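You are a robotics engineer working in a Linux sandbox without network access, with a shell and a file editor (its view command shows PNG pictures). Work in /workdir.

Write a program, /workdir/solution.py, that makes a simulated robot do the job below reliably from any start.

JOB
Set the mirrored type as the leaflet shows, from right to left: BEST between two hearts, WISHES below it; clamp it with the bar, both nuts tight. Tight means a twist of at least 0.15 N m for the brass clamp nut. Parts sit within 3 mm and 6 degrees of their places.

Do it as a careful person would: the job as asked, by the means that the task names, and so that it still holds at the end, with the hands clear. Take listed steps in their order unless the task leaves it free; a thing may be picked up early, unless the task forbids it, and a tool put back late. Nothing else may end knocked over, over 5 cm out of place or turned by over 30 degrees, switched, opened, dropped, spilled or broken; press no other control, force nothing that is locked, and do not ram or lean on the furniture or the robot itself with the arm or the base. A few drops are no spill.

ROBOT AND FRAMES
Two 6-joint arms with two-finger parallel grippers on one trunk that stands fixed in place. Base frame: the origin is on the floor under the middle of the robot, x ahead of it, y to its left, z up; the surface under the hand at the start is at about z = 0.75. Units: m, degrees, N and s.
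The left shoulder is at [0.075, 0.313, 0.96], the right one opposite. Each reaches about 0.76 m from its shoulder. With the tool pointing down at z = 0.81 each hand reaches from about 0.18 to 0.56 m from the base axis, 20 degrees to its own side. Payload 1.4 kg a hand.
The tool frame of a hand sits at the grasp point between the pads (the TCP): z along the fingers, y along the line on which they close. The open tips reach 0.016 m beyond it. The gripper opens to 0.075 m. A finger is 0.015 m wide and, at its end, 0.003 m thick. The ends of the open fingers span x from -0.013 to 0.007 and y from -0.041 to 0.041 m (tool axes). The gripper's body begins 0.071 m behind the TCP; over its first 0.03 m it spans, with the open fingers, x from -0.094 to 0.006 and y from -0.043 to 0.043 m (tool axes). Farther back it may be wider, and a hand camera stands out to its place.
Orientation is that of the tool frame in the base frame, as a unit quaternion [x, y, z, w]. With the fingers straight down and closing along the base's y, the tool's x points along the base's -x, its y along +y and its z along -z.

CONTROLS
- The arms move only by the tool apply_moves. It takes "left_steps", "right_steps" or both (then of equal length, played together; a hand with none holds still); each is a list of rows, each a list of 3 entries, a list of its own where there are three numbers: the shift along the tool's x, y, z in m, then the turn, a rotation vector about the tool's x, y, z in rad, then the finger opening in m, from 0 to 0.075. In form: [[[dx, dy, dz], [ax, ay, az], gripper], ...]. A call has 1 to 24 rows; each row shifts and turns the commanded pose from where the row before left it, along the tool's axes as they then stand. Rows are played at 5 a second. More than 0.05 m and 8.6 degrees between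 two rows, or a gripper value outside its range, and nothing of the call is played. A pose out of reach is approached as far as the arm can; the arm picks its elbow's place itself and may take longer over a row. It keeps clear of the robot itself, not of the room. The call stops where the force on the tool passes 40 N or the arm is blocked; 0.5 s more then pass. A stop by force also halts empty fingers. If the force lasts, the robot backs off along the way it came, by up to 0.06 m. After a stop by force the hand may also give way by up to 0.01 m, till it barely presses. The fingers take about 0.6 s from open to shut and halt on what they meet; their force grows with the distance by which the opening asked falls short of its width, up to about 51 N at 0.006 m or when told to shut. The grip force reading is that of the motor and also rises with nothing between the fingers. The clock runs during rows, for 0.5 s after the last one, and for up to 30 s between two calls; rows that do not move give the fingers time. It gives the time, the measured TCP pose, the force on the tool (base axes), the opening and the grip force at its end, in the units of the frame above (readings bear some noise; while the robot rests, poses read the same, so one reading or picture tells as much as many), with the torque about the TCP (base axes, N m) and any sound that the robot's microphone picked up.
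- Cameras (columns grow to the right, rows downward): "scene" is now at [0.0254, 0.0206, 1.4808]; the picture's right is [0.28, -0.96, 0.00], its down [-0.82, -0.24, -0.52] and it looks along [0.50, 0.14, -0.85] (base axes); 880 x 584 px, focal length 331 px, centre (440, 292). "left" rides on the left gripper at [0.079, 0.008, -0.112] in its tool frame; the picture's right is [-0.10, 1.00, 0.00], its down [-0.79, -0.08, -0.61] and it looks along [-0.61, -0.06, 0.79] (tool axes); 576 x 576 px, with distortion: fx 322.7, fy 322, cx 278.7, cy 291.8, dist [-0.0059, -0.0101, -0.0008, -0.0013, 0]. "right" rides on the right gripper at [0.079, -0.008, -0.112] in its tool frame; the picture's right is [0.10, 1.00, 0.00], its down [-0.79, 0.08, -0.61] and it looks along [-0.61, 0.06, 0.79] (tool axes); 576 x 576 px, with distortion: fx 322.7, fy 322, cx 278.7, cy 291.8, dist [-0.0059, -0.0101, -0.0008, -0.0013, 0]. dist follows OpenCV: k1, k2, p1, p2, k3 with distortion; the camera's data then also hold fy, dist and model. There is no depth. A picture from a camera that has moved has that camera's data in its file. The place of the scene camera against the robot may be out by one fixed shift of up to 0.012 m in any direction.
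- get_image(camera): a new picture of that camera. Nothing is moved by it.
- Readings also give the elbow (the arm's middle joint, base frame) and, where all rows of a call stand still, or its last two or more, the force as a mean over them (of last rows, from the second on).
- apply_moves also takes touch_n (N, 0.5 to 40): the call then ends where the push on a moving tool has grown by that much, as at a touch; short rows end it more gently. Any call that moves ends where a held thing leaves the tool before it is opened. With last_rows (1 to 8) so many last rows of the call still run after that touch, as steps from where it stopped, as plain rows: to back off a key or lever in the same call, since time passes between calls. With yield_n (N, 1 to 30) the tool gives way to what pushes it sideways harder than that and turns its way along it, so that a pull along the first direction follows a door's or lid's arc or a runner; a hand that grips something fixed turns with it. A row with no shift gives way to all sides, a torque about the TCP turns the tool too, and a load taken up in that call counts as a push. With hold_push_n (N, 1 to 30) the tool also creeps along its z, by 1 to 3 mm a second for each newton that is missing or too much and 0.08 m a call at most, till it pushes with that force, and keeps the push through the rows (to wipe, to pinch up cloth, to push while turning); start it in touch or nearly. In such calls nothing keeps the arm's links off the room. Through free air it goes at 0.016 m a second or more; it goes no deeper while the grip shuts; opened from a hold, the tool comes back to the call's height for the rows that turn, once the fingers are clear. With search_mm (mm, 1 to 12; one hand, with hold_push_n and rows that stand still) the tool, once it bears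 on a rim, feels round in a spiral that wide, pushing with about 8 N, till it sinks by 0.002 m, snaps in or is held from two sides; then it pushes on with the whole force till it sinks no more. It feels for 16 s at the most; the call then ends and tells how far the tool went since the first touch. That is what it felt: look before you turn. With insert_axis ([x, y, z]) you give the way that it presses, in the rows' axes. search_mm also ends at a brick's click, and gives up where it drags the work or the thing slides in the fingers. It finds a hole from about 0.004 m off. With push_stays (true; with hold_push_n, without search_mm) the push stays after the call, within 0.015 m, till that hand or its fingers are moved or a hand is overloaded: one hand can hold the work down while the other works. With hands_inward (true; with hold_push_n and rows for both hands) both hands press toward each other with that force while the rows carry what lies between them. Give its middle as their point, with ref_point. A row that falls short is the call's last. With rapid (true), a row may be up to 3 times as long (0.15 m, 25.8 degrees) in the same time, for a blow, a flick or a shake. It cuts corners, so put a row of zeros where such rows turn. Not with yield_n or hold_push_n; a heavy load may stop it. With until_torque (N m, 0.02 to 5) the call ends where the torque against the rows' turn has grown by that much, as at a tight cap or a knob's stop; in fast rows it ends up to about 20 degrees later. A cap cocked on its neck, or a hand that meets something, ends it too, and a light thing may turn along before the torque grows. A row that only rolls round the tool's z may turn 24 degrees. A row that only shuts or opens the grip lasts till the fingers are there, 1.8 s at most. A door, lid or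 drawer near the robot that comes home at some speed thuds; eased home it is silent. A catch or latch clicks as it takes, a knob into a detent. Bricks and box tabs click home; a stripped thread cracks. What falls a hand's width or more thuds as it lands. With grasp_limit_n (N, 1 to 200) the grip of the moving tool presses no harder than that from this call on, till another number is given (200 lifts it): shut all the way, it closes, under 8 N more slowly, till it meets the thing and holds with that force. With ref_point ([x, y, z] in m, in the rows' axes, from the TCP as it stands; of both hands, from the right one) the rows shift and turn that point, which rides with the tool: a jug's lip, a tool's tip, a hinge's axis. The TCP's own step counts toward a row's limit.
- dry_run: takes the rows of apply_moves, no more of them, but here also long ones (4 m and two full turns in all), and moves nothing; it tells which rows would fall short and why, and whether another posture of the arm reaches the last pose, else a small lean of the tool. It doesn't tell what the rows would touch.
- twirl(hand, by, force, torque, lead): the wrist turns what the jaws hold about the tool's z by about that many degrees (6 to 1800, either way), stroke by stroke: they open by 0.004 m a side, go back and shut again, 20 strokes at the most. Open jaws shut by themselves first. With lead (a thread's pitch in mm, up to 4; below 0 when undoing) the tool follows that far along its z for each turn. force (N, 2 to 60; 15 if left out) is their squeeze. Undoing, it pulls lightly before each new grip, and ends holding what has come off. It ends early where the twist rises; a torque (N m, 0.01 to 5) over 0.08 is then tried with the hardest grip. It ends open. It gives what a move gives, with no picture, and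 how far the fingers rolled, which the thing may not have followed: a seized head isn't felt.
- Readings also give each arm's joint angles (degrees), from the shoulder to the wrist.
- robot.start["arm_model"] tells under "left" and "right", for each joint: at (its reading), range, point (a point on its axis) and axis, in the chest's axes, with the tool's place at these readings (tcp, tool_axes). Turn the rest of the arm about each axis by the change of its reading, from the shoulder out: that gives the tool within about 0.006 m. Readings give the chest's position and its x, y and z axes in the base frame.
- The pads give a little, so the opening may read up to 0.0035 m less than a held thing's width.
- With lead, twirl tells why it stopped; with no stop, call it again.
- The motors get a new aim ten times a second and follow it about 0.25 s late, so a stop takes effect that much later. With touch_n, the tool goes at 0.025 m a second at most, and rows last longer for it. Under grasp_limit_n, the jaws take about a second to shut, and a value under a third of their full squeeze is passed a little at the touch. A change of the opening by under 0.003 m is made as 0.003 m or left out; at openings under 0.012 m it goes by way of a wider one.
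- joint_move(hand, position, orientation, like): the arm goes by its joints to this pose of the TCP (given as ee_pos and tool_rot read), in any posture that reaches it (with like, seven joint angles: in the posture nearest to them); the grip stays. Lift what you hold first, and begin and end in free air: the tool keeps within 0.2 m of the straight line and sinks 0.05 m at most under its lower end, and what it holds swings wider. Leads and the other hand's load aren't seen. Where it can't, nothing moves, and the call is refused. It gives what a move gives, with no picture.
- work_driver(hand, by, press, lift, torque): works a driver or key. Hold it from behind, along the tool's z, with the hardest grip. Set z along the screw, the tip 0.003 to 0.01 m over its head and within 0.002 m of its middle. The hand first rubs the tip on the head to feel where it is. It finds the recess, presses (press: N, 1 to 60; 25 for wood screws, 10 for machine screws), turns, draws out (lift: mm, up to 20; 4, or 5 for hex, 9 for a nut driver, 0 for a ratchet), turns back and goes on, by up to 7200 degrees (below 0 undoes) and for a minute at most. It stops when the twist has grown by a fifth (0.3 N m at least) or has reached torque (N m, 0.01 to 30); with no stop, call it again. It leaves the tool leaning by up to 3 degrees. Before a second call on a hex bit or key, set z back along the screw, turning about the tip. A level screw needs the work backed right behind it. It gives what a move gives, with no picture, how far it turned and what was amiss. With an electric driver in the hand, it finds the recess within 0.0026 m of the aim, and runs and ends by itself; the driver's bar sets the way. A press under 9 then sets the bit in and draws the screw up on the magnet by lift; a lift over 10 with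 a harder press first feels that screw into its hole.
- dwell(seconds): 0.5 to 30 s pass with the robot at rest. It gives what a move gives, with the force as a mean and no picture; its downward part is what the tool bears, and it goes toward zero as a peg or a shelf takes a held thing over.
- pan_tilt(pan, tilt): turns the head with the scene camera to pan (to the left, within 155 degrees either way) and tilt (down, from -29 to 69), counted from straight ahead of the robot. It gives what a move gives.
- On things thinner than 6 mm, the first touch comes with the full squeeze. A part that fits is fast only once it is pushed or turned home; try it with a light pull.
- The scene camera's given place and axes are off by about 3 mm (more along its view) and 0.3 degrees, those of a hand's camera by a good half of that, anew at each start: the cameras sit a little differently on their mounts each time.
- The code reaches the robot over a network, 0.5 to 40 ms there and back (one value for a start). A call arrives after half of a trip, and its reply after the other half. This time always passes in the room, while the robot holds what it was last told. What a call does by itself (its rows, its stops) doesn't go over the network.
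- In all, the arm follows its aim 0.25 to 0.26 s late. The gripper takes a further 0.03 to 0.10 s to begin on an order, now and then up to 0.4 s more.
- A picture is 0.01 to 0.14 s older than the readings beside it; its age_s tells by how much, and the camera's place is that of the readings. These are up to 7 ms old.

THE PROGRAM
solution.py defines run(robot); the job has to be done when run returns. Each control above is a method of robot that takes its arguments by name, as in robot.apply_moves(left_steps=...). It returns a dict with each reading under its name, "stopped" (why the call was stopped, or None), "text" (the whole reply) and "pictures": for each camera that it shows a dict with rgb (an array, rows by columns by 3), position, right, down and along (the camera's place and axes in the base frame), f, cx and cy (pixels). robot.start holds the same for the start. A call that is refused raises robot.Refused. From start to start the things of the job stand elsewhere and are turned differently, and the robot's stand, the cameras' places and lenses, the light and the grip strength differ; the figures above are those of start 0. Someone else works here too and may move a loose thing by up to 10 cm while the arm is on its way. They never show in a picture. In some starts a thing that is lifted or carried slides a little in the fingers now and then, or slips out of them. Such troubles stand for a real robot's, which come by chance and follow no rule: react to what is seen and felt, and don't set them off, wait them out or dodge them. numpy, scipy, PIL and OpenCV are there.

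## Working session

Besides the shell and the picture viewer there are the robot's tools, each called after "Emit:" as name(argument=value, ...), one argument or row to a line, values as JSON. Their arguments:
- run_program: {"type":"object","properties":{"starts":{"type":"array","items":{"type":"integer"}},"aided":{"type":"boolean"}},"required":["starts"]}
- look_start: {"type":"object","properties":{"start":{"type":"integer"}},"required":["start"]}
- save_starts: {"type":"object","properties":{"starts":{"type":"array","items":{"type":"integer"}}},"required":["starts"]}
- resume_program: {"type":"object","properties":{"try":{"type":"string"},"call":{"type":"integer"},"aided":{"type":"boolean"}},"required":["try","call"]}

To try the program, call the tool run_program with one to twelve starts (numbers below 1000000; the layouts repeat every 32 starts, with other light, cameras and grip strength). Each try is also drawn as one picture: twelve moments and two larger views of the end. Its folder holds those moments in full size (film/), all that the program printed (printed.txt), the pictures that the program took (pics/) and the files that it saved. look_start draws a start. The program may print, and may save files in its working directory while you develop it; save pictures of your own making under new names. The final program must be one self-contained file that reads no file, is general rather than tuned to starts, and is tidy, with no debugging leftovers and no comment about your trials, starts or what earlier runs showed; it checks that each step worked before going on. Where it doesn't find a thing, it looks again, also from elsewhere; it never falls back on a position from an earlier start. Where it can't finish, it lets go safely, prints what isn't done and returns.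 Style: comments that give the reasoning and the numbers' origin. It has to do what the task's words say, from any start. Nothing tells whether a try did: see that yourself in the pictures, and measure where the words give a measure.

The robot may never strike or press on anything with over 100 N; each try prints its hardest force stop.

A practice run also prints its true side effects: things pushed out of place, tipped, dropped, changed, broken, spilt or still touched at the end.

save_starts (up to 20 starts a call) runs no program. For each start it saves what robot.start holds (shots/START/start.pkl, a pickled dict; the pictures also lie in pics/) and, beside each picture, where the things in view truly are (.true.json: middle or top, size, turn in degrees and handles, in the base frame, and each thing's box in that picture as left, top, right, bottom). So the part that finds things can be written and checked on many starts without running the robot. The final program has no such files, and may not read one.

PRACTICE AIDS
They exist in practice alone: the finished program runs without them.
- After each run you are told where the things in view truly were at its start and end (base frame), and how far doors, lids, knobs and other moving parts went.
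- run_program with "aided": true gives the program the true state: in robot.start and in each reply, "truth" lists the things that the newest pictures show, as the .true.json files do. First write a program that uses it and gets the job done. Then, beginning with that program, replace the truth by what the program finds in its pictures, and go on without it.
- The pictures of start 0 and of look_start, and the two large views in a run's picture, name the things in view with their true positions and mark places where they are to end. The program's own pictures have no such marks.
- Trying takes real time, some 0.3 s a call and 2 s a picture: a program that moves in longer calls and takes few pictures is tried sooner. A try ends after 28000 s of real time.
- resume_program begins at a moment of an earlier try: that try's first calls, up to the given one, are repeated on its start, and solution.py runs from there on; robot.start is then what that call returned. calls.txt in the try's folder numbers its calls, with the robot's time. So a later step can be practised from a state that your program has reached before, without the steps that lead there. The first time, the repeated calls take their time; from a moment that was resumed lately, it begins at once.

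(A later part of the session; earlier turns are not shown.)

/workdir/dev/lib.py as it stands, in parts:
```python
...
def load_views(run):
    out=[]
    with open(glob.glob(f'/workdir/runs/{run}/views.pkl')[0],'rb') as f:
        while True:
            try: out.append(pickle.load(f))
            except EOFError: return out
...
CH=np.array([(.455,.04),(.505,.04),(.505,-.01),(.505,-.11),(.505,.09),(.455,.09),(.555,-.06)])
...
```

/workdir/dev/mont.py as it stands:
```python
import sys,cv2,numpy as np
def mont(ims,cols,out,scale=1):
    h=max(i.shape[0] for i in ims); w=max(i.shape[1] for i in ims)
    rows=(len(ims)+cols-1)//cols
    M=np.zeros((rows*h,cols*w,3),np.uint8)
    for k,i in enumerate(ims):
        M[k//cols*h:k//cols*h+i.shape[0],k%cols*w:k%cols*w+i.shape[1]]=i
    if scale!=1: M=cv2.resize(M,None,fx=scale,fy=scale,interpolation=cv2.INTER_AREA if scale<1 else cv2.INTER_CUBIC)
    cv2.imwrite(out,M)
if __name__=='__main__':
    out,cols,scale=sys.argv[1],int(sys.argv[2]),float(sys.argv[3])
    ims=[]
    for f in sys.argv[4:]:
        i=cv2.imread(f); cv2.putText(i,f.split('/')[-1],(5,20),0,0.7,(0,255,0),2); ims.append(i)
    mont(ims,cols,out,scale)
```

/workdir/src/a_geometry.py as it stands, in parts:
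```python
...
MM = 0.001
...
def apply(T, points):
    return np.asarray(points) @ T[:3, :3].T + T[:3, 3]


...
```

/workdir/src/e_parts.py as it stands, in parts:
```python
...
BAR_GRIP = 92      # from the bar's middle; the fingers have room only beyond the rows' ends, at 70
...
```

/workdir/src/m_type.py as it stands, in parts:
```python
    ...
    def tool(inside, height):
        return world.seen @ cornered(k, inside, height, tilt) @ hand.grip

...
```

```bash
cd /workdir; n=$(grep -n "CHECKPOINT type" runs/027_start14/dev.txt | cut -d: -f1); sed -n "$n,\$p" runs/027_start14/dev.txt | cut -c1-230 | grep -v "stroke [0-9]" | head -150
```

```text
CHECKPOINT type t=1001.1
## bar right cost 2.00 at [ 97. -92.  -0.] up [-0. -0.  1.] z [ 0.5   0.14 -0.86] w 19.2 home t=1001
   reached [ 0.26 -1.36  3.94]
   FAIL: the bar isn't where it should be
   bar 0.83 [97.09 92.17  0.27] [ 0.  1. -0.] [-0.  0.  1.]
## bar right cost 1.98 at [ 96. -92.   1.] up [-0.  0.  1.] z [ 0.49  0.14 -0.86] w 19.2 home t=1041
   reached [ 0.85  0.5  -0.85]
   took 0.83 [-1.1   0.12  0.69] 0.5 0.0189
   held 0.8231465919701222
   chase [-0.9  -1.77 -0.41] 0.82 637 2
   hover [-0.83  0.78 21.69] [-0.56 -1.4  52.27] [-8.14 -0.63 -0.03] 0.0189 [([-1, 0, 41], 10, -90.0)]
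   land [-0.54 -0.16 16.94] [-0.37 -2.29 47.21] [-8.06  0.12 -0.05] 0.0189 [([-1, -1, 36], 9, -90.0)]
   level [-2.32  1.54  1.11] [-2.34  1.47  6.58] [-1.45 -0.11  0.  ] 0.0189 [([-1, 0, 8], 4, -90.0)]
   press [-1.95  0.43  1.41] [-2.55  0.43  2.44] [-0.27 -0.07  0.16] 0.0189 [([-1, 1, 7], 4, -90.0)]
   bar check 0.73 [  -0.23  108.33    2.61   -1.35 -107.66    1.73] [([-1, 1, 6], 0, -90.0)]
CHECKPOINT bar t=1077.2
## nut right cost 2.99 at [ -23. -221.   -8.] up [-0.  0.  1.] z [-0.17  0.   -0.98] w 24.0 home t=1077
   reached [-0.6  -0.33 -0.64]
   took 0.75 [-3.41 -0.   -0.14] 5.3 0.0227
   held 0.6725705076551167
   chase [-1.51  1.69 -0.58] 0.76 232 1
   hover [-0.26  0.67 29.73] [ 0.   -0.01  1.  ] 165.2 0.0227 [-0.01, 0.06, -0.01] [([93, -293, -7], 0, 44.0), ([0, -109, 29], 5, -60.0)] None
   land [-0.29  0.3  25.82] [ 0.   -0.01  1.  ] 165.1 0.0227 [-0.01, 0.0, 0.0] [([93, -293, -7], 0, 44.0), ([0, -108, 26], 5, -60.0)] None
   forth [-4.95 -0.89 25.85] [ 0.01 -0.    1.  ] 30.5 0.0227 [0.01, -0.01, 0.05] [([93, -293, -7], 0, 44.0), ([-6, -106, 26], 6, 165.0)] None
   pull [-7.01 -2.58 27.35] [ 0.02 -0.    1.  ] 30.4 0.0227 [-0.01, -0.03, -0.02] [([93, -293, -7], 0, 44.0), ([-9, -107, 26], 5, 165.0)] None
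## turn -1 right 150 [ 0.    0.34 -0.94] [ 0.   -4.79 13.16] t=1108
   chase [-0.32 -0.02 -0.33] 0.82 469 1
   shows 0.19
   FAIL: the nut isn't where it should be
   found [('nut', '0.79', [-37, -107])]
## nut right cost 2.82 at [ -37. -107.    5.] up [ 0. -0.  1.] z [-0.17 -0.   -0.98] w 24.0 home t=1126
   reached [ 0.57  0.53 -0.35]
   took 0.71 [-4.76 -0.11  1.25] 10.6 0.0221
   held 0.6191557734204792
   chase [-0.44  0.12 -1.24] 0.83 216 1
   hover [-0.49  0.21 28.93] [ 0. -0.  1.] 150.1 0.0221 [-0.01, 0.03, 0.0] [([93, -293, -7], 0, 44.0), ([0, -110, 28], 169, 165.0)] None
   land [-0.28  0.38 25.95] [ 0. -0.  1.] 149.9 0.0221 [0.03, 0.01, 0.04] [([93, -293, -7], 0, 44.0), ([0, -110, 26], 169, 165.0)] None
   forth [-6.6  -0.06 25.56] [ 0.02 -0.    1.  ] 0.3 0.0221 [0.03, 0.01, 0.03] [([93, -293, -7], 0, 44.0), ([-7, -106, 26], 171, 15.0)] None
   pull [-5.93 -1.91 28.98] [ 0.02 -0.01  1.  ] 0.1 0.0221 [0.03, -0.04, -0.02] [([93, -293, -7], 0, 44.0), ([-7, -106, 28], 171, 15.0)] None
   held 0.6059095860566448
   chase [-0.04  0.56 -1.25] 0.87 193 1
   hover [-0.63 -1.34 26.99] [0. 0. 1.] 149.9 0.0221 [0.02, 0.04, -0.01] [([93, -293, -7], 0, 44.0), ([1, -112, 26], 171, 165.0)] None
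   land [ 0.05 -1.19 25.75] [0.01 0.   1.  ] 150.0 0.0221 [0.02, 0.01, 0.03] [([93, -293, -7], 0, 44.0), ([1, -112, 26], 171, 165.0)] None
   forth [-6.25 -0.32 26.02] [ 0.03 -0.    1.  ] 0.8 0.0221 [0.05, 0.05, 0.04] [([93, -293, -7], 0, 44.0), ([-6, -106, 26], 172, 16.0)] None
   pull [-6.74 -0.08 30.5 ] [0.04 0.   1.  ] 1.0 0.0221 [0.05, 0.01, -0.03] [([93, -293, -7], 0, 44.0), ([-6, -106, 30], 173, 16.0)] None
   held 0.6698148148148146
   chase [-0.55  0.75 -0.97] 0.77 180 1
   hover [ 1.45 -0.4  28.25] [ 0.   -0.01  1.  ] 150.2 0.0221 [-0.01, 0.03, -0.01] [([93, -293, -7], 0, 44.0), ([2, -111, 28], 172, 165.0)] None
   land [ 1.71 -0.85 25.89] [0. 0. 1.] 149.8 0.0221 [0.06, 0.07, 0.03] [([93, -293, -7], 0, 44.0), ([3, -111, 26], 172, 164.0)] None
   forth [-4.83 -3.82 25.36] [0.03 0.01 1.  ] 0.3 0.0221 [0.02, -0.03, 0.07] [([93, -293, -7], 0, 44.0), ([-6, -107, 26], 173, 15.0)] None
   pull [-6.57 -3.67 28.17] [0.04 0.01 1.  ] 0.4 0.0221 [0.0, -0.01, 0.03] [([93, -293, -7], 0, 44.0), ([-7, -108, 27], 173, 15.0)] None
   held 0.6730827886710239
   chase [-1.45  2.08 -0.73] 0.75 245 1
   hover [-1.53 -1.41 29.65] [ 0.   -0.01  1.  ] 150.0 0.0221 [-0.02, 0.07, 0.0] [([93, -293, -7], 0, 44.0), ([-2, -111, 30], 173, 165.0)] None
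   land [-1.02 -0.15 25.11] [-0.01 -0.    1.  ] 150.1 0.0221 [0.02, 0.0, 0.01] [([93, -293, -7], 0, 44.0), ([-1, -109, 26], 174, 165.0)] None
   forth [-1.01 -2.65 15.5 ] [-0.  0.  1.] -0.4 0.0221 [0.06, -0.01, 0.08] [([93, -293, -7], 0, 44.0), ([-1, -107, 16], 174, 14.0)] None
## turn -1 right 150 [ 0.    0.34 -0.94] [ 0.   -4.79 13.16] t=1195
   chase [-0.23 -0.39 -1.36] 0.83 447 1
   shows 0.58
   chase [ 0.23 -0.36 -0.74] 0.84 412 1
   shows 0.57
   chase [ 0.19 -2.59 -0.1 ] 0.82 410 1
   shows 0.55
   end 68.7 [-1.51  0.22 54.79] dq6 0.11 M 0.0 0.1 0.0381 [([0, 1, 6], 0, -90.0), ([1, -107, 15], 180, -53.0)] None
CHECKPOINT screw-1False t=1339.0
## nut right cost 3.62 at [  95. -293.   -7.] up [ 0. -0.  1.] z [-0.34 -0.   -0.94] w 24.0 ('stop', array([-150.,    0.]), array([-0.17,  0.  ,  0.98])) t=1339
   reached [ 0.02 -0.17 -0.32]
   took 0.69 [-1.6   0.16  0.91] 1.6 0.0221
   put nut 0.77 [-9.5  -3.32 -0.05] 5.0
## nut left cost 2.71 at [-160.   -3.  -16.] up [ 0. -0.  1.] z [-0.17  0.   -0.98] w 24.0 home t=1357
   reached [0.25 0.12 0.6 ]
   took 0.76 [-7.    0.74  9.04] 1.0 0.0224
   held 0.7374455337690632
   chase [1.02 2.94 0.21] 0.88 425 5
   hover [-0.47  1.48 27.58] [ 0.   -0.01  1.  ] 135.1 0.0224 [0.02, 0.05, 0.01] [([-5, 106, 35], 1, -176.0), ([1, -107, 15], 180, -53.0)] None
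   land [-1.8   1.56 18.52] [ 0.01 -0.01  1.  ] 135.1 0.0224 [0.01, 0.01, -0.01] [([-7, 107, 26], 1, -176.0), ([1, -107, 15], 180, -53.0)] None
   forth [-1.23  2.53 17.11] [ 0.01 -0.01  1.  ] 0.4 0.0224 [-0.03, -0.02, 0.03] [([-1, 122, 24], 1, 50.0), ([1, -107, 15], 180, -53.0)] None
## turn 1 left 150 [ 0.24  0.24 -0.94] [-3.39 -3.39 13.16] t=1385
   chase [-0.64  0.75 -0.11] 0.84 306 2
   shows 0.17
   FAIL: the nut isn't where it should be
   found [('nut', '0.78', [0, 145])]
## nut left cost 3.06 at [ -0. 145.  -8.] up [ 0. -0.  1.] z [-0.17  0.   -0.98] w 24.0 home t=1403
   reached [-1.2  -0.24 -0.03]
   took 0.74 [-3.54  0.93  1.31] 5.4 0.0224
   held 0.6852268907563025
   chase [-0.57  1.35 -0.24] 0.85 358 1
   hover [ 0.84 -0.52 29.12] [-0. -0.  1.] 135.2 0.0224 [-0.01, 0.03, 0.02] [([-2, 107, 32], 175, 84.0), ([1, -107, 15], 180, -53.0)] None
   land [ 0.16  1.89 22.36] [ 0. -0.  1.] 135.3 0.0224 [0.07, -0.02, 0.06] [([-3, 107, 26], 175, 84.0), ([1, -107, 15], 180, -53.0)] None
   forth [ 0.55 -1.47 15.7 ] [-0.01  0.    1.  ] -15.2 0.0224 [-0.01, -0.05, 0.03] [([-1, 109, 19], 175, -66.0), ([1, -107, 15], 180, -53.0)] None
## turn 1 left 150 [ 0.24  0.24 -0.94] [-3.39 -3.39 13.16] t=1428
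   chase [-0.07  1.93 -0.22] 0.86 309 1
   shows 0.29
   FAIL: the nut isn't where it should be
   found []
   found []
   found []
   FAIL: no nut was found
   FAIL: no nut was found
   FAIL: no nut was found
   FAIL: no nut was found
   FAIL: no nut was found
   FAIL: no nut was found
   FAIL: no nut was found
>> Not done: tightening the nuts (no nut was found).
```

```bash
cd /workdir; cat dev/sum.sh; cat dev/show.py; cat dev/ins2.py; cat dev/lib.py
```

```text
#!/bin/sh
# sum.sh RUNPREFIX : counts per start
for d in /workdir/runs/$1*; do f=$d/dev.txt; echo "$(basename $d) moves $(grep -c '^##' $f) tries $(grep -c verdict $f) set $(grep -c SET $f) changed $(grep -c changed $f) fail $(grep -c FAIL $f) $(tail -1 $f | cut -c1-80)"; done
from lib import *
# show.py run i,j,k [crop]  -> /tmp/a.png ; without indices lists tags
R=load_views(sys.argv[1])
if len(sys.argv)<3:
    last=None
    for i,r in enumerate(R):
        if (r['tag'],r['hand'])!=last: print(i,r['tag'],r['hand'][0],end=' | ');last=(r['tag'],r['hand'])
    print(len(R));sys.exit()
idx=[]
for a in sys.argv[2].split(','):
    idx+=list(range(int(a.split(':')[0]),int(a.split(':')[1]))) if ':' in a else [int(a)]
mode=sys.argv[3] if len(sys.argv)>3 else 'top'
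ims=[]
for i in idx:
    r=R[i];v=mkview(r);s=2 if mode=='zoom' else 1;im=canvas(v,s)
    for kind,T,glyph in r.get('parts',[]) if mode!='raw' else []:
        p=globals()[kind](T);p.glyph=glyph;E=p.edges(apply(inv(T),v.camera[:3,3]));P=apply(T,E[:,:3])
        if (apply(inv(v.camera),P)[:,2]>.03).all(): dots(im,v,P[v.sees(v.project(P),1)|(s==2)],(0,255,0),s,0)
    im=im[130*2:330*2,180*2:380*2] if mode=='zoom' else cv2.resize(im[:390],None,fx=.7,fy=.7,interpolation=cv2.INTER_AREA)
    cv2.putText(im,'%d %s'%(i,r['tag']),(3,14),0,.5,(0,255,255),1);ims.append(im)
while len(ims)%4 and len(ims)>4: ims.append(0*ims[0])
cv2.imwrite('/tmp/a.png',np.vstack([np.hstack(ims[k:k+4]) for k in range(0,len(ims),4)]))
import sys,re,glob,numpy as np
num=r'-?\d+\.?\d*'
def nums(s): return [float(x) for x in re.findall(num,s)]
rows=[]
for d in sorted(glob.glob('/workdir/runs/%s_*'%sys.argv[1])):
    cur=None;n=0
    for l in open(d+'/dev.txt'):
        t=l.split()
        if not t: continue
        if t[0]=='##' and 'cost' in l: head=(t[1],t[t.index('cost')-1][0]);z=nums(l.split(' z ')[1])[:3];up=nums(l.split(' up ')[1])[:3];n=0
        if t[0]=='took': took=nums(l)
        if t[0]=='hover' and 'block' or 0:
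            if t[0]=='hover': cur=dict(run=d.split('start')[1],head=head,z=z,took=took,merit=nums(l)[0],n=n)
        if t[0]=='above': n+=1;rows.append(cur)
        if t[0] in('above','land','corner','press') and cur is not None and 'rot' in l:
            cur[t[0]]=nums(l)[:3];cur[t[0]+'_e']=nums(l.split("'err'")[1]) if "'err'" in l else None
        if t[0]=='verdict': cur['v']=nums(l)
        if t[0]=='SET': cur['set']=l.strip()
f=lambda v:' '.join('%5.1f'%x for x in v) if v else ' '*17
for r in rows:
    e=r.get('above_e') or r.get('land_e')
    if len(sys.argv)>2 and r['n']==0 and 'set' in r and abs(e[1] if e else 0)<3: continue
    print('%2s %-5s %s n%d lean%4.0f m%.2f took %s |e %s |L %s |C %s |P %s |v %s %s'%(r['run'],*r['head'],r['n'],np.degrees(np.arcsin(r['z'][0])),r['merit'],f(r['took'][1:4]),f(e and e[:3]),f(r.get('land')),f(r.get('corner')),f(r.get('press')),f(r['v'][4:5]) if 'v' in r else '',r.get('set','')[:6]))
first=[r for r in rows if r['n']==0];print('first time',sum('set' in r for r in first),len(first))
import glob as _g
for _f in sorted(_g.glob('/workdir/src/*.py')): exec(compile(open(_f).read(),_f,'exec'))
import pickle,json,sys,time,glob,os
from mont import mont
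np.set_printoptions(precision=2,suppress=True,linewidth=170)
def load_views(run):
    out=[]
    with open(glob.glob(f'/workdir/runs/{run}/views.pkl')[0],'rb') as f:
        while True:
            try: out.append(pickle.load(f))
            except EOFError: return out
def mkview(r):
    g=r['given']
    v=View(dict(rgb=cv2.imdecode(r['png'],1)[...,::-1].copy(),f=r['focal'][0],fy=r['focal'][1],cx=r['centre'][0]+.5,cy=r['centre'][1]+.5,dist=r['dist'],right=g[:3,0],down=g[:3,1],along=g[:3,2],position=g[:3,3]),r['camera'])
    v.tool=r['tool'];v.q=r['q'];v.rec=r
    hide_hand(v,r['gap'])
    return v
def canvas(v,s=2): return cv2.resize(v.rgb[...,::-1],None,fx=s,fy=s,interpolation=cv2.INTER_CUBIC)
def dots(im,v,P,col=(0,255,0),s=2,r=1):
    for p in v.project(P).reshape(-1,2): cv2.circle(im,tuple(np.rint((p+.5)*s-.5).astype(int).tolist()),r,col,-1) if r else im.__setitem__(tuple(np.clip(np.rint((p[::-1]+.5)*s-.5).astype(int),0,np.array(im.shape[:2])-1)),col)
    return im
def load_all(path):
    out=[]
    with open(path,'rb') as f:
        while True:
            try: out.append(pickle.load(f))
            except EOFError: return out
CH=np.array([(.455,.04),(.505,.04),(.505,-.01),(.505,-.11),(.505,.09),(.455,.09),(.555,-.06)])
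def dataset(run):
    R=load_views(run);C=pickle.load(open(f'/workdir/runs/{run}/C.pkl','rb'))['C']
    off=np.append(C[:2,3]-CH[np.argmin(np.linalg.norm(CH-C[:2,3],axis=1))],0)
    T={}
    s=int(run.split('start')[1])%32
    ts=[t for c in ('scene','left','right') for t in json.load(open(f'/workdir/shots/{s}/pics/000_{c}.true.json'))['things']]+[t for r in R for t in r['truth'] or []]
    for t in ts:
        if 'size' in t and ('block' in t['name'] or 'nut' in t['name']):
            t=dict(t);t['p']=np.array(t['centre'])+off;t['short']=t['name'].replace(' type block','').replace('letter ','').replace('brass clamp ','')
            if not any(u['name']==t['name'] and np.linalg.norm(u['p']-t['p'])<.004 for u in T.values()): T[len(T)]=t
    return [r for r in R if r['tag']=='survey'],C,list(T.values())
SURVEYS=['014_start%d'%s for s in (0,1,2,3,4,5,6,7,8,10,13,14)]
```

```bash
cd /workdir/dev; python3 show.py 027_start14 | tr '|' '\n' | tail -32 | tr '\n' '|'; echo; for s in 0 1 3 7 9; do echo "=== $s"; n=$(grep -n "CHECKPOINT type" ../runs/027_start$s/dev.txt | cut -d: -f1); sed -n "$n,\$p" ../runs/027_start$s/dev.txt | cut -c1-200 | grep -E "##|took|held|hover|land|forth|pull|shows|FAIL|STOP|put|check|end" | sed -e 's/\[-\?0.[0-9]*, -\?0.[0-9]*, -\?0.[0-9]*\]//' ; done | cut -c1-170
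```

```text
 235 take r | 237 set11 r | 239 proof r | 240 survey r | 243 survey l | 246 take r | 247 survey l | 250 survey r | 253 take r | 255 bar r | 256 survey r | 258 survey l | 260 take r | 262 nut r | 263 turn r | 264 survey r | 269 take r | 271 nut r | 275 turn r | 278 take r | 280 put r | 282 take l | 284 nut l | 285 turn l | 286 survey l | 291 take l | 293 nut l | 294 turn l | 295 survey l | 311 survey r | 335 survey l | 346|
=== 0
## bar left cost 1.77 at [99. 93. -0.] up [0. 0. 1.] z [ 0.34 -0.   -0.94] w 19.2 home t=749
   took 0.88 [-0.88 -0.67 -1.63] 2.3 0.0188
   held 0.7904720406681199
   hover [ 0.59  0.08 24.96] [ 1.11  2.52 57.28] [-8.61 -0.03  0.14] 0.0188 [([1, 1, 39], 5, -90.0)]
   land [-0.96  0.13 15.08] [-0.55  2.19 44.81] [-7.91 -0.01  0.11] 0.0188 [([0, 2, 27], 5, -89.0)]
   bar check 0.80 [  -1.23  108.63    1.92   -2.03 -107.37    2.29] [([-2, 1, 6], 0, -90.0)]
## nut right cost 2.98 at [  44. -193.   -8.] up [ 0. -0.  1.] z [-0.17 -0.   -0.98] w 24.0 home t=786
   took 0.72 [-1.52 -0.35  0.12] 2.6 0.0228
   held 0.6479290894439967
   hover [-1.37  1.08 28.23] [ 0.01 -0.    1.  ] -179.9 0.0228  [([-2, -108, 30], 2, -163.0), ([-32, -208, -7], 0, -164.0)] None
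   land [ 0.55  0.14 18.69] [0. 0. 1.] -179.9 0.0228  [([-1, -107, 21], 0, -163.0), ([-32, -208, -7], 0, -164.0)] None
   forth [ 0.89 -2.77 18.84] [-0.    0.01  1.  ] 30.3 0.0228  [([-1, -107, 20], 0, 48.0), ([-32, -208, -7], 0, -164.0)] None
## turn -1 right 150 [-0.04  0.17 -0.98] [ 0.63 -2.35 13.79] t=811
   shows 0.71
   shows 0.65
   shows 0.71
   end 143.6 [-0.33 -2.77 55.05] dq6 0.37 M 0.04 0.1 0.0382 [([-2, 1, 6], 0, -90.0), ([-1, -107, 15], 0, 68.0)] None
## nut right cost 3.20 at [ -32. -210.   -9.] up [ 0. -0.  1.] z [ 0.  0. -1.] w 24.0 ('stop', array([-150.,   -0.]), array([0., 0., 1.])) t=946
   took 0.72 [-0.31 -0.16 -1.18] 1.3 0.0222
   put nut 0.76 [-1.27 -1.88  0.35] 5.0
## nut left cost 2.09 at [-151.   -2.  -16.] up [ 0. -0.  1.] z [-0.  0. -1.] w 24.0 home t=967
   took 0.75 [-0.22 -0.66  0.85] 0.1 0.0224
   held 0.6368790849673203
   hover [-2.44  1.25 27.01] [0.01 0.   1.  ] 120.4 0.0224  [([-1, -107, 15], 0, 68.0), ([-3, 110, 27], 0, -40.0)] None
   land [ 2.85 -0.33 25.53] [-0.01  0.    1.  ] 120.2 0.0224  [([-1, -107, 15], 0, 68.0), ([2, 108, 26], 1, -40.0)] None
   forth [-1.05  1.46 20.48] [ 0.01 -0.01  1.  ] -29.4 0.0224  [([-1, -107, 15], 0, 68.0), ([-1, 109, 20], 0, 170.0)] None
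## turn 1 left 150 [ 0.  0. -1.] [ 0.  0. 14.] t=996
   shows 0.70
   shows 0.67
   shows 0.71
   end 149.4 [ 0.06 -0.39 56.48] dq6 0.01 M -0.03 0.0 0.0382 [([-2, 1, 6], 0, -90.0), ([-1, 109, 14], 0, 82.0)] None
## turn -1 right 150 [-0.04  0.17 -0.98] [ 0.63 -2.35 13.79] t=1171
   shows 0.69
   end 53.0 [-1.25  0.78 56.66] dq6 0.43 M 0.0 0.1 0.0382 [([-2, 2, 6], 0, -90.0), ([-1, -107, 15], 0, -138.0)] None
=== 1
## bar left cost 1.62 at [97. 92.  0.] up [ 0. -0.  1.] z [ 0.35 -0.   -0.94] w 19.2 home t=649
   took 0.88 [-0.39 -0.43  0.41] 2.9 0.0186
   held 0.793111880046136
   hover [ 1.72 -1.24 25.03] [ 0.39  1.25 57.69] [-8.7  -0.33 -0.33] 0.0186 [([0, 3, 38], 5, -90.0)]
   land [ 0.74  0.09 20.67] [ 1.55  2.26 51.2 ] [-8.12 -0.19  0.23] 0.0186 [([1, 4, 33], 4, -89.0)]
   held 0.8167957914873265
   hover [-0.56 -0.21 23.52] [-0.25  1.82 53.1 ] [-7.87  0.03  0.08] 0.0186 [([-2, 2, 35], 4, -89.0)]
   land [ 0.7  -0.79 20.09] [ 0.43  1.41 50.86] [-8.19 -0.14 -0.06] 0.0186 [([-1, 1, 33], 4, -90.0)]
   held 0.7696763524686983
   hover [-0.32 -2.61 23.36] [-0.73 -0.66 52.25] [-7.69 -0.08 -0.1 ] 0.0186 [([-2, -1, 35], 4, -90.0)]
   land [ 0.85 -1.78 20.61] [ 1.39  0.43 51.37] [-8.19 -0.2   0.16] 0.0186 [([-1, -1, 33], 4, -90.0)]
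   held 0.7635200746965454
   hover [-0.62  3.7  22.29] [-0.05  5.67 51.42] [-7.75  0.21  0.14] 0.0186 [([-2, 6, 33], 4, -89.0)]
   land [ 0.67  2.64 20.15] [ 0.76  4.74 50.2 ] [-8.   -0.37  0.05] 0.0186 [([0, 6, 32], 4, -89.0)]
   held 0.8157096171802052
   hover [ 1.62  1.22 23.15] [ 2.16  3.08 51.45] [-7.53  0.44  0.12] 0.0186 [([1, 4, 34], 4, -89.0)]
   land [ 2.87  0.01 19.95] [ 2.05  2.21 50.73] [-8.19 -0.24 -0.2 ] 0.0186 [([1, 2, 33], 4, -90.0)]
   held 0.7903034547152193
   hover [-2.27 -0.42 23.91] [-3.52  1.78 54.69] [-8.19 -0.01 -0.33] 0.0186 [([-4, 3, 36], 4, -90.0)]
   land [-1.8  -0.38 20.82] [-0.88  1.86 51.83] [-8.25 -0.02  0.25] 0.0186 [([-2, 2, 33], 4, -89.0)]
   FAIL: the bar didn't go over its stud
## bar left cost 2.34 at [-182.   32.  -16.] up [0. 0. 1.] z [ 0.17 -0.   -0.98] w 19.2 home t=705
   took 0.77 [-2.07 -0.42  0.36] 3.7 0.0184
   held 0.7982444140446876
   hover [ 0.98  0.37 24.86] [-0.64  2.42 54.53] [-7.89 -0.03 -0.43] 0.0184 [([-1, 1, 36], 4, -90.0)]
   land [ 0.36 -0.82 19.97] [ 2.12  1.63 52.37] [-8.63 -0.06  0.47] 0.0184 [([0, 1, 33], 4, -89.0)]
   held 0.7506656983781166
   hover [-1.5  -0.11 23.51] [-0.09  1.87 52.63] [-7.75  0.4   0.35] 0.0184 [([-3, 2, 35], 4, -89.0)]
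   land [ 1.27 -0.09 20.59] [-0.08  1.99 50.42] [-7.94 -0.44 -0.33] 0.0184 [([-1, 2, 33], 4, -90.0)]
   held 0.7846862745098038
   hover [ 0.09 -1.24 23.04] [ 0.69  0.81 52.73] [-7.9   0.06  0.16] 0.0184 [([-1, 0, 36], 4, -89.0)]
   land [ 0.43 -1.27 19.62] [ 0.73  0.87 49.97] [-8.08 -0.11  0.09] 0.0184 [([0, 0, 33], 5, -89.0)]
   held 0.771264705882353
   hover [ 0.21  2.82 23.38] [-0.43  4.8  52.58] [-7.77 -0.1  -0.16] 0.0184 [([-2, 4, 36], 4, -90.0)]
   land [ 0.5   0.98 20.05] [ 0.17  3.22 51.09] [-8.26 -0.25 -0.07] 0.0184 [([0, 4, 34], 5, -90.0)]
   held 0.7826813725490195
   hover [ 1.9  -1.91 25.14] [ 1.49  0.32 56.04] [-8.22 -0.17 -0.1 ] 0.0184 [([1, 1, 38], 5, -89.0)]
   land [ 0.22  0.49 11.1 ] [ 0.72  2.5  40.43] [-7.8   0.25  0.12] 0.0184 [([0, 2, 24], 4, -89.0)]
   bar check 0.77 [   1.05  108.18    2.77    0.62 -107.82    1.87] [([0, 1, 6], 0, -90.0)]
## nut right cost 2.27 at [  59. -183.   -6.] up [ 0. -0.  1.] z [-0. -0. -1.] w 24.0 home t=764
   took 0.62 [-3.82  0.51  0.65] 9.6 0.0225
   held 0.6542734354015577
   hover [-0.84  0.22 28.11] [ 0.01 -0.    1.  ] 164.9 0.0225  [([-1, -107, 31], 9, 97.0), ([-191, -286, -16], 0, -175.0)] None
   land [-0.82 -0.27 17.77] [ 0. -0.  1.] 165.4 0.0223  [([-1, -107, 21], 0, 102.0), ([-191, -286, -16], 0, -175.0)] None
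   forth [ 0.41 -1.35 16.95] [-0.    0.01  1.  ] 15.8 0.0223  [([-1, -107, 20], 0, -46.0), ([-191, -286, -16], 0, -175.0)] None
## turn -1 right 150 [ 0.    0.17 -0.98] [ 0.   -2.43 13.79] t=788
   shows 0.61
   shows 0.56
   shows 0.55
   end 143.3 [-2.43  0.13 56.66] dq6 0.10 M -0.01 0.1 0.0382 [([0, 1, 6], 0, -90.0), ([-1, -107, 15], 0, -36.0)] None
## nut right cost 3.17 at [-192. -290.  -17.] up [ 0. -0.  1.] z [ 0.17 -0.   -0.98] w 24.0 ('stop', array([-150.,    0.]), array()) t=922
   took 0.73 [0.05 0.79 0.27] 0.2 0.0223
   put nut 0.69 [-0.03  2.64  0.06] 15.0
## nut left cost 2.14 at [-150.    3.  -16.] up [-0.  0.  1.] z [ 0.  0. -1.] w 24.0 home t=941
   took 0.71 [ 0.52 -0.54  0.25] 2.4 0.0223
   held 0.6655392156862745
   hover [ 0.82 -0.32 27.98] [0.01 0.   1.  ] 120.1 0.0223  [([-1, -107, 15], 0, -36.0), ([-3, 108, 29], 4, -70.0)] None
   land [ 1.79  0.22 19.63] [-0.01 -0.    1.  ] 120.1 0.0223  [([-1, -107, 15], 0, -36.0), ([-1, 109, 21], 0, -71.0)] None
   forth [-0.85 -2.09 19.22] [0.01 0.01 1.  ] -29.2 0.0223  [([-1, -107, 15], 0, -36.0), ([-1, 109, 20], 0, 139.0)] None
## turn 1 left 150 [ 0.  0. -1.] [ 0.  0. 14.] t=969
   shows 0.69
   shows 0.67
   shows 0.59
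   end 65.4 [-0.47  1.89 58.77] dq6 -0.03 M 0.05 0.1 0.0384 [([-1, 1, 6], 0, -90.0), ([-1, 109, 14], 0, 138.0)] None
## turn -1 right 150 [ 0.    0.17 -0.98] [ 0.   -2.43 13.79] t=1141
   shows 0.64
   end 23.2 [-2.69  0.53 54.27] dq6 0.31 M 0.06 0.0 0.0377 [([-2, 1, 6], 0, -90.0), ([-1, -107, 15], 0, -170.0)] None
=== 3
## bar left cost 1.99 at [98. 90.  0.] up [ 0. -0.  1.] z [ 0.34 -0.21 -0.92] w 19.2 home t=1662
   took 0.80 [ 0.21 -0.72 -0.11] 0.7 0.0196
   held 0.6021281683405069
   hover [ 2.61 -3.12 29.36] [ 1.7  -0.16 64.99] [-9.5  -0.44 -0.21] 0.0188 [([1, -6, 31], 5, -91.0)]
   land [ 0.26 -3.79 16.34] [ 1.09 -1.02 50.79] [-9.18  0.21  0.2 ] 0.0186 [([1, -6, 25], 1, -90.0)]
   held 0.7791494779730073
   hover [-0.02 -0.22 25.66] [ 0.03  1.92 55.99] [-8.07 -0.16  0.03] 0.0186 [([-1, -1, 44], 6, -90.0)]
   land [-0.51  0.75 18.13] [-1.64  2.89 48.41] [-8.06 -0.01 -0.3 ] 0.0186 [([-1, 0, 37], 6, -90.0)]
   held 0.7725437908496732
   hover [-1.08 -2.29 23.12] [-0.32  0.08 55.03] [-8.5   0.28  0.18] 0.0186 [([0, -1, 43], 8, -90.0)]
   land [ 0.96 -0.13 13.12] [ 0.76  1.81 41.99] [-7.68 -0.21 -0.04] 0.0186 [([1, 0, 31], 7, -90.0)]
   bar check 0.62 [   0.26  106.48    1.55   -1.23 -109.47    6.22] [([0, -1, 6], 0, -90.0)]
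## nut right cost 3.06 at [-155. -255.  -16.] up [0. 0. 1.] z [-0.17  0.   -0.98] w 24.0 home t=1726
   took 0.65 [-0.82  0.05 -0.38] 3.4 0.0226
   held 0.6279183454203596
   hover [-0.73 -0.15 23.37] [0.01 0.   1.  ] 165.5 0.0226  [([0, -109, 23], 3, 33.0), ([-44, -262, -7], 0, 24.0)] None
   land [-1.05 -0.18 20.11] [0. 0. 1.] 165.0 0.0226  [([1, -109, 21], 0, 33.0), ([-44, -262, -7], 0, 24.0)] None
   forth [-0.61  1.29 19.84] [ 0. -0.  1.] 60.4 0.0226  [([1, -109, 20], 0, -72.0), ([-44, -262, -7], 0, 24.0)] None
## turn -1 right 120 [ 0.    0.34 -0.94] [ 0.   -4.79 13.16] t=1750
   shows 0.59
   shows 0.52
   shows 0.61
   shows 0.56
   end 38.5 [-1.64  0.78 54.17] dq6 0.17 M -0.02 0.1 0.038 [([1, -2, 6], 0, -90.0), ([1, -109, 15], 0, -114.0)] None
## nut right cost 3.43 at [ -45. -263.   -8.] up [ 0. -0.  1.] z [-0. -0. -1.] w 24.0 ('stop', array([-180., -150.]), array([0., 0., 1.])) t=1902
   took 0.60 [1.   1.09 2.39] 1.1 0.0224
   put nut 0.70 [-5.1  -2.21 -0.11] 15.0
## nut left cost 2.77 at [-185. -152.  -16.] up [0. 0. 1.] z [-0.17  0.   -0.98] w 24.0 home t=1921
   took 0.69 [-1.74 -0.61 -0.71] 1.0 0.0224
   held 0.6519607843137254
   hover [-0.96  0.62 26.81] [ 0.01 -0.    1.  ] 150.0 0.0224  [([1, -109, 15], 0, -114.0), ([-1, 107, 28], 4, -171.0)] None
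   land [ 1.11  1.14 19.16] [-0.01 -0.    1.  ] 150.4 0.0224  [([1, -109, 15], 0, -113.0), ([1, 107, 21], 0, -170.0)] None
   forth [-2.58  1.67 18.58] [0.01 0.   1.  ] 0.6 0.0224  [([1, -109, 15], 0, -113.0), ([1, 107, 20], 0, 42.0)] None
## turn 1 left 150 [ 0.17  0.3  -0.94] [-2.39 -4.15 13.16] t=1951
   shows 0.62
   shows 0.56
   shows 0.68
   shows 0.68
   end 89.4 [-1.18  3.11 54.79] dq6 0.30 M 0.02 0.0 0.0376 [([0, -2, 6], 0, -90.0), ([2, 106, 14], 0, -83.0)] None
## turn -1 right 120 [ 0.    0.34 -0.94] [ 0.   -4.79 13.16] t=2142
   shows 0.62
   end 35.4 [-2.13  0.68 52.66] dq6 0.32 M 0.07 0.1 0.0382 [([0, -2, 6], 0, -90.0), ([1, -110, 15], 0, 44.0)] None
=== 7
## bar left cost 1.62 at [97. 91.  0.] up [ 0. -0.  1.] z [ 0.34 -0.   -0.94] w 19.2 home t=836
   took 0.86 [-1.83 -0.65  0.  ] 1.5 0.0187
   held 0.7578795766094059
   hover [-1.01 -0.14 23.64] [-1.73  2.26 55.69] [-8.53  0.14 -0.2 ] 0.0187 [([-1, 2, 38], 5, -90.0)]
   land [-0.41  0.51 13.22] [-0.77  2.6  43.16] [-7.97  0.05 -0.1 ] 0.0187 [([-1, 1, 26], 4, -90.0)]
   bar check 0.76 [   0.35  107.28    0.59    0.67 -108.72    2.47] [([0, 0, 6], 0, -90.0)]
## nut right cost 2.32 at [  -2. -354.  -16.] up [ 0. -0.  1.] z [-0.  0. -1.] w 24.0 home t=872
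   took 0.74 [-0.11  0.06  0.2 ] 0.8 0.0224
   held 0.6326034858387799
   hover [-0.92 -0.1  24.99] [0.   0.01 1.  ] -179.7 0.0224  [([-2, -108, 26], 2, -70.0), ([56, -328, -7], 0, -49.0)] None
   land [-1.74  0.2  23.2 ] [0.01 0.01 1.  ] -179.8 0.0224  [([-2, -108, 26], 2, -70.0), ([56, -328, -7], 0, -49.0)] None
   forth [ 1.2   1.77 18.33] [-0.01 -0.    1.  ] 30.3 0.0223  [([0, -108, 20], 0, 140.0), ([56, -328, -7], 0, -49.0)] None
## turn -1 right 150 [ 0.    0.17 -0.98] [ 0.   -2.43 13.79] t=897
   shows 0.63
   shows 0.57
   shows 0.55
   end 143.5 [-1.73  0.81 56.19] dq6 0.09 M 0.03 0.0 0.0381 [([-1, 0, 6], 0, -90.0), ([-1, -108, 15], 0, 142.0)] None
   FAIL: the nut is out of reach
## nut right cost 3.02 at [  56. -330.   -6.] up [0. 0. 1.] z [-0.  0. -1.] w 24.0 ('stop', array([-180.,  -60.]), array([ 0.  , -0.17,  0.98])) t=1041
   took 0.69 [1.49 0.25 0.04] 0.5 0.0223
   put nut 0.71 [-0.91  0.02  0.18] 0.0
## nut left cost 2.13 at [-181.  -60.  -16.] up [-0.  0.  1.] z [ 0.  0. -1.] w 24.0 home t=1062
   took 0.70 [ 7.75 -0.14 -4.96] 3.6 0.0221
   held 0.4811655773420478
   hover [-0.44 -0.34 32.32] [ 0. -0.  1.] 120.1 0.0221  [([-1, -108, 15], 0, 142.0), ([1, 107, 26], 4, 75.0)] None
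   land [-0.19 -0.68 31.84] [0.   0.01 1.  ] 119.6 0.0221  [([-1, -108, 15], 0, 142.0), ([1, 107, 26], 5, 75.0)] None
   forth [-0.28  3.1  25.13] [ 0.01 -0.01  1.  ] -29.4 0.0221  [([-1, -108, 15], 0, 142.0), ([0, 108, 20], 0, -74.0)] None
   pull [ 0.27  4.82 25.84] [ 0.01 -0.01  1.  ] -29.1 0.0221  [([-1, -108, 15], 0, 142.0), ([0, 108, 20], 0, -74.0)] None
## turn 1 left 150 [ 0.  0. -1.] [ 0.  0. 14.] t=1092
   shows 0.70
   shows 0.67
   shows 0.69
   end 113.2 [-0.01  2.75 57.28] dq6 -0.07 M 0.04 0.1 0.0377 [([0, 1, 6], 0, -90.0), ([0, 109, 14], 0, -113.0)] None
## turn -1 right 150 [ 0.    0.17 -0.98] [ 0.   -2.43 13.79] t=1268
   shows 0.67
   end 23.9 [-3.09 -0.57 57.7 ] dq6 -0.02 M 0.03 0.0 0.0382 [([-1, 1, 6], 0, -90.0), ([-1, -107, 15], 0, -4.0)] None
=== 9
## bar right cost 1.79 at [ 97. -92.   1.] up [0. 0. 1.] z [ 0.34  0.14 -0.93] w 19.2 home t=614
   took 0.84 [ 2.08 -0.94  0.5 ] 1.9 0.0193
   held 0.8035560632019801
   hover [ 0.06  0.07 23.36] [-1.35 -2.11 53.92] [-8.13 -0.14  0.38] 0.0193 [([0, -5, 45], 14, -90.0)]
   land [ 1.66  0.89 21.65] [ 2.48 -1.38 52.9 ] [-8.32  0.25 -0.24] 0.0193 [([2, -4, 44], 14, -90.0)]
   held 0.7947789311803155
   hover [-0.43  0.4  24.05] [-0.64 -1.82 54.9 ] [-8.21  0.    0.05] 0.0193 [([-1, -4, 46], 14, -90.0)]
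   land [ 1.21  0.86 21.16] [ 1.39 -1.18 50.78] [-7.88  0.31 -0.07] 0.0193 [([1, -3, 43], 13, -90.0)]
   held 0.8193118031526339
   hover [-0.   -0.9  22.93] [-0.2  -2.82 51.67] [-7.65  0.23  0.04] 0.0193 [([0, -6, 43], 13, -90.0)]
   land [ 1.26 -2.36 21.93] [ 0.46 -4.55 52.57] [-8.15  0.26  0.19] 0.0193 [([0, -7, 43], 13, -90.0)]
   held 0.8185390234525186
   hover [ 0.73  1.29 24.43] [ 1.05 -0.83 54.63] [-8.03  0.23 -0.1 ] 0.0192 [([0, -3, 45], 12, -90.0)]
   land [-0.66  1.51 13.62] [-0.48 -0.27 41.3 ] [-7.36 -0.25 -0.03] 0.0192 [([-2, -1, 33], 12, -90.0)]
   held 0.7541018023370969
   hover [-0.23  3.35 10.86] [ 0.87  0.74 44.33] [-8.92 -1.21 -0.2 ] 0.0188 [([-1, -1, 32], 11, -90.0)]
   land [ 0.17 -5.52 35.56] [ 4.14 -8.93 73.63] [-10.16  -0.72  -0.99] 0.0188 [([1, -13, 62], 12, -92.0)]
   held 0.7895068330362456
   hover [-0.94 -1.09 29.23] [-1.34 -3.46 61.16] [-8.5   0.5   0.07] 0.0188 [([-2, -5, 49], 9, -90.0)]
   land [-1.83 -0.97 20.79] [-1.36 -3.29 52.35] [-8.4  -0.09 -0.12] 0.0188 [([-2, -5, 42], 9, -90.0)]
   FAIL: the bar didn't go over its stud
   FAIL: the bar is out of reach
## bar right cost 2.27 at [-181. -184.  -17.] up [-0.  0.  1.] z [-0.  0. -1.] w 19.2 home t=694
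   took 0.84 [ 1.34 -1.32  1.06] 0.7 0.0185
   held 0.7250700280112051
   hover [-0.71  0.8  24.91] [-0.64 -1.35 55.26] [-8.08 -0.38  0.01] 0.0185 [([-2, -1, 44], 8, 90.0)]
   land [-1.18  1.29 12.46] [-1.72 -0.86 42.82] [-8.08 -0.38  0.17] 0.0185 [([-2, -1, 33], 8, 90.0)]
   bar check 0.81 [  -0.05  108.88    2.12   -1.02 -107.12    3.23] [([-1, 1, 6], 0, 90.0)]
## nut right cost 2.39 at [ -98. -275.  -16.] up [ 0. -0.  1.] z [-0.  0. -1.] w 24.0 home t=736
   took 0.74 [-0.41 -0.45  0.53] 1.7 0.0228
   held 0.6716013071895424
   hover [-2.38 -0.03 25.48] [0.01 0.01 1.  ] 150.3 0.0228  [([-5, -108, 26], 4, 149.0), ([50, -175, -7], 0, -40.0)] None
   land [-2.54  0.59 24.34] [ 0.01 -0.    1.  ] 150.1 0.0228  [([-4, -108, 26], 5, 149.0), ([50, -175, -7], 0, -40.0)] None
   forth [-1.7  -0.6  19.71] [0.01 0.   1.  ] 0.6 0.0227  [([-1, -108, 20], 0, -4.0), ([50, -175, -7], 0, -40.0)] None
## turn -1 right 150 [ 0.04  0.17 -0.98] [-0.63 -2.35 13.79] t=766
   shows 0.70
   shows 0.64
   shows 0.67
   end 68.4 [-2.49  0.26 57.79] dq6 0.31 M 0.01 0.0 0.0382 [([-1, 1, 6], 0, 90.0), ([-1, -107, 15], 0, -68.0)] None
## nut right cost 3.68 at [  53. -176.   -8.] up [0. 0. 1.] z [-0.34  0.   -0.94] w 24.0 home t=912
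   took 0.70 [-0.32 -1.06  1.58] 1.9 0.0227
   held 0.6671416735708368
   hover [ 0.5 -0.8 30.3] [-0.01 -0.    1.  ] 150.0 0.0227  [([-1, -107, 15], 0, -68.0), ([-4, 106, 32], 3, 108.0)] None
   land [-1.68 -0.27 23.82] [0.01 0.   1.  ] 150.2 0.0227  [([-1, -107, 15], 0, -68.0), ([-5, 106, 26], 3, 108.0)] None
   forth [ 1.03 -0.5  23.57] [-0. -0.  1.] 60.0 0.0227  [([-1, -107, 15], 0, -68.0), ([-2, 110, 26], 3, 17.0)] None
   pull [ 1.03 -0.4  26.74] [0.01 0.   1.  ] 60.1 0.0227  [([-1, -107, 15], 0, -68.0), ([-3, 111, 28], 2, 18.0)] None
   held 0.6478658709860754
   hover [ 0.1   0.61 29.18] [-0. -0.  1.] 150.0 0.0227  [([-1, -107, 15], 0, -68.0), ([-3, 106, 30], 3, 108.0)] None
   land [-0.3   0.35 23.93] [0. 0. 1.] 150.0 0.0227  [([-1, -107, 15], 0, -68.0), ([-3, 105, 26], 3, 108.0)] None
   forth [ 1.27 -0.63 18.82] [0. 0. 1.] 60.1 0.0227  [([-1, -107, 15], 0, -68.0), ([-1, 109, 21], 0, 19.0)] None
## turn 1 right 120 [ 0.    0.5  -0.87] [ 0.   -4.4  13.62] t=947
   shows 0.49
   shows 0.55
   shows 0.47
   shows 0.48
   end 53.4 [-1.73 -0.5  53.7 ] dq6 0.24 M 0.02 0.1 0.0377 [([-2, 0, 6], 0, 90.0), ([0, 108, 14], 0, -137.0)] None
## turn -1 right 150 [ 0.04  0.17 -0.98] [-0.63 -2.35 13.79] t=1151
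   shows 0.64
   end 35.6 [-3.34  1.04 55.05] dq6 0.10 M 0.03 0.0 0.0384 [([-1, 0, 6], 0, 90.0), ([-1, -108, 15], 0, 119.0)] None
```

```bash
cd /workdir/dev
cat > t60.py <<'E'
from lib import *
# held views: truth vs prior grip
def held(run):
    R=load_views(run);C=pickle.load(open(f'/workdir/runs/{run}/C.pkl','rb'))['C']
    off=np.append(C[:2,3]-CH[np.argmin(np.linalg.norm(CH-C[:2,3],axis=1))],0)
    out=[];g=-1
    for i,r in enumerate(R):
        if r['grip'] is None: continue
        if R[i-1]['grip'] is None: g+=1
        kind,T,glyph=r['parts'][-1]
        c=apply(T,[0,-BAR_GRIP*MM,0]) if kind=='Bar' else T[:3,3]
        ts=[t for t in r['truth'] or [] if 'centre' in t and {'Block':'block','Nut':'nut','Bar':'bar'}[kind] in t['name']]
        t=min(ts,key=lambda t:np.linalg.norm(t['centre']+off-c),default=None)
        if t is not None and np.linalg.norm(t['centre']+off-c)>.02: t=None
        out.append(dict(run=run,i=i,g=g,first=R[i-1]['grip'] is None,r=r,kind=kind,T=T,glyph=glyph,t=t,p=None if t is None else t['centre']+off))
    return out
if __name__=='__main__':
    H=[h for s in (0,1,2,3,7,9,10,14) for h in held('027_start%d'%s)]
    pickle.dump(H,open('/tmp/held.pkl','wb'))
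    print(len(H),sum(h['t'] is not None for h in H));print(H[0]['t'])
    E=[]
    for h in H:
        if h['first'] and h['t'] is not None and h['kind']!='Bar':
            T=h['T'];tool=h['r']['tool']
            e=(h['p']-T[:3,3])@tool[:3,:3]*1000
            tilt=np.degrees(np.arccos(T[2,2]));tt=h['t']['tilt']
            if h['kind']=='Nut': tilt,tt=min(tilt,180-tilt),min(tt,180-tt)
            E.append([*e,tt-tilt,h['kind']=='Nut'])
    E=np.array(E)
    for k in (0,1):
        e=E[E[:,4]==k,:4];print(len(e),'mean',e.mean(0),'sd',e.std(0),'p95',np.percentile(np.abs(e),95,0),'max',np.abs(e).max(0))
E
python3 t60.py
```

```text
553 551
{'name': 'heart type block', 'centre': [0.25, -0.141, 0.809], 'size': [0.02, 0.03, 0.03], 'yaw': -59.0, 'tilt': 0, 'foot_top_z': [0.794, 0.824]}
154 mean [ 0.92  0.12 -0.14 -0.03] sd [1.87 1.61 1.56 0.46] p95 [3.94 3.   2.9  0.86] max [5.9  4.22 9.84 2.22]
19 mean [ 0.33  0.65 -0.44  0.02] sd [1.94 1.36 1.18 0.35] p95 [3.45 2.19 1.92 0.64] max [4.05 2.81 2.73 0.68]
```

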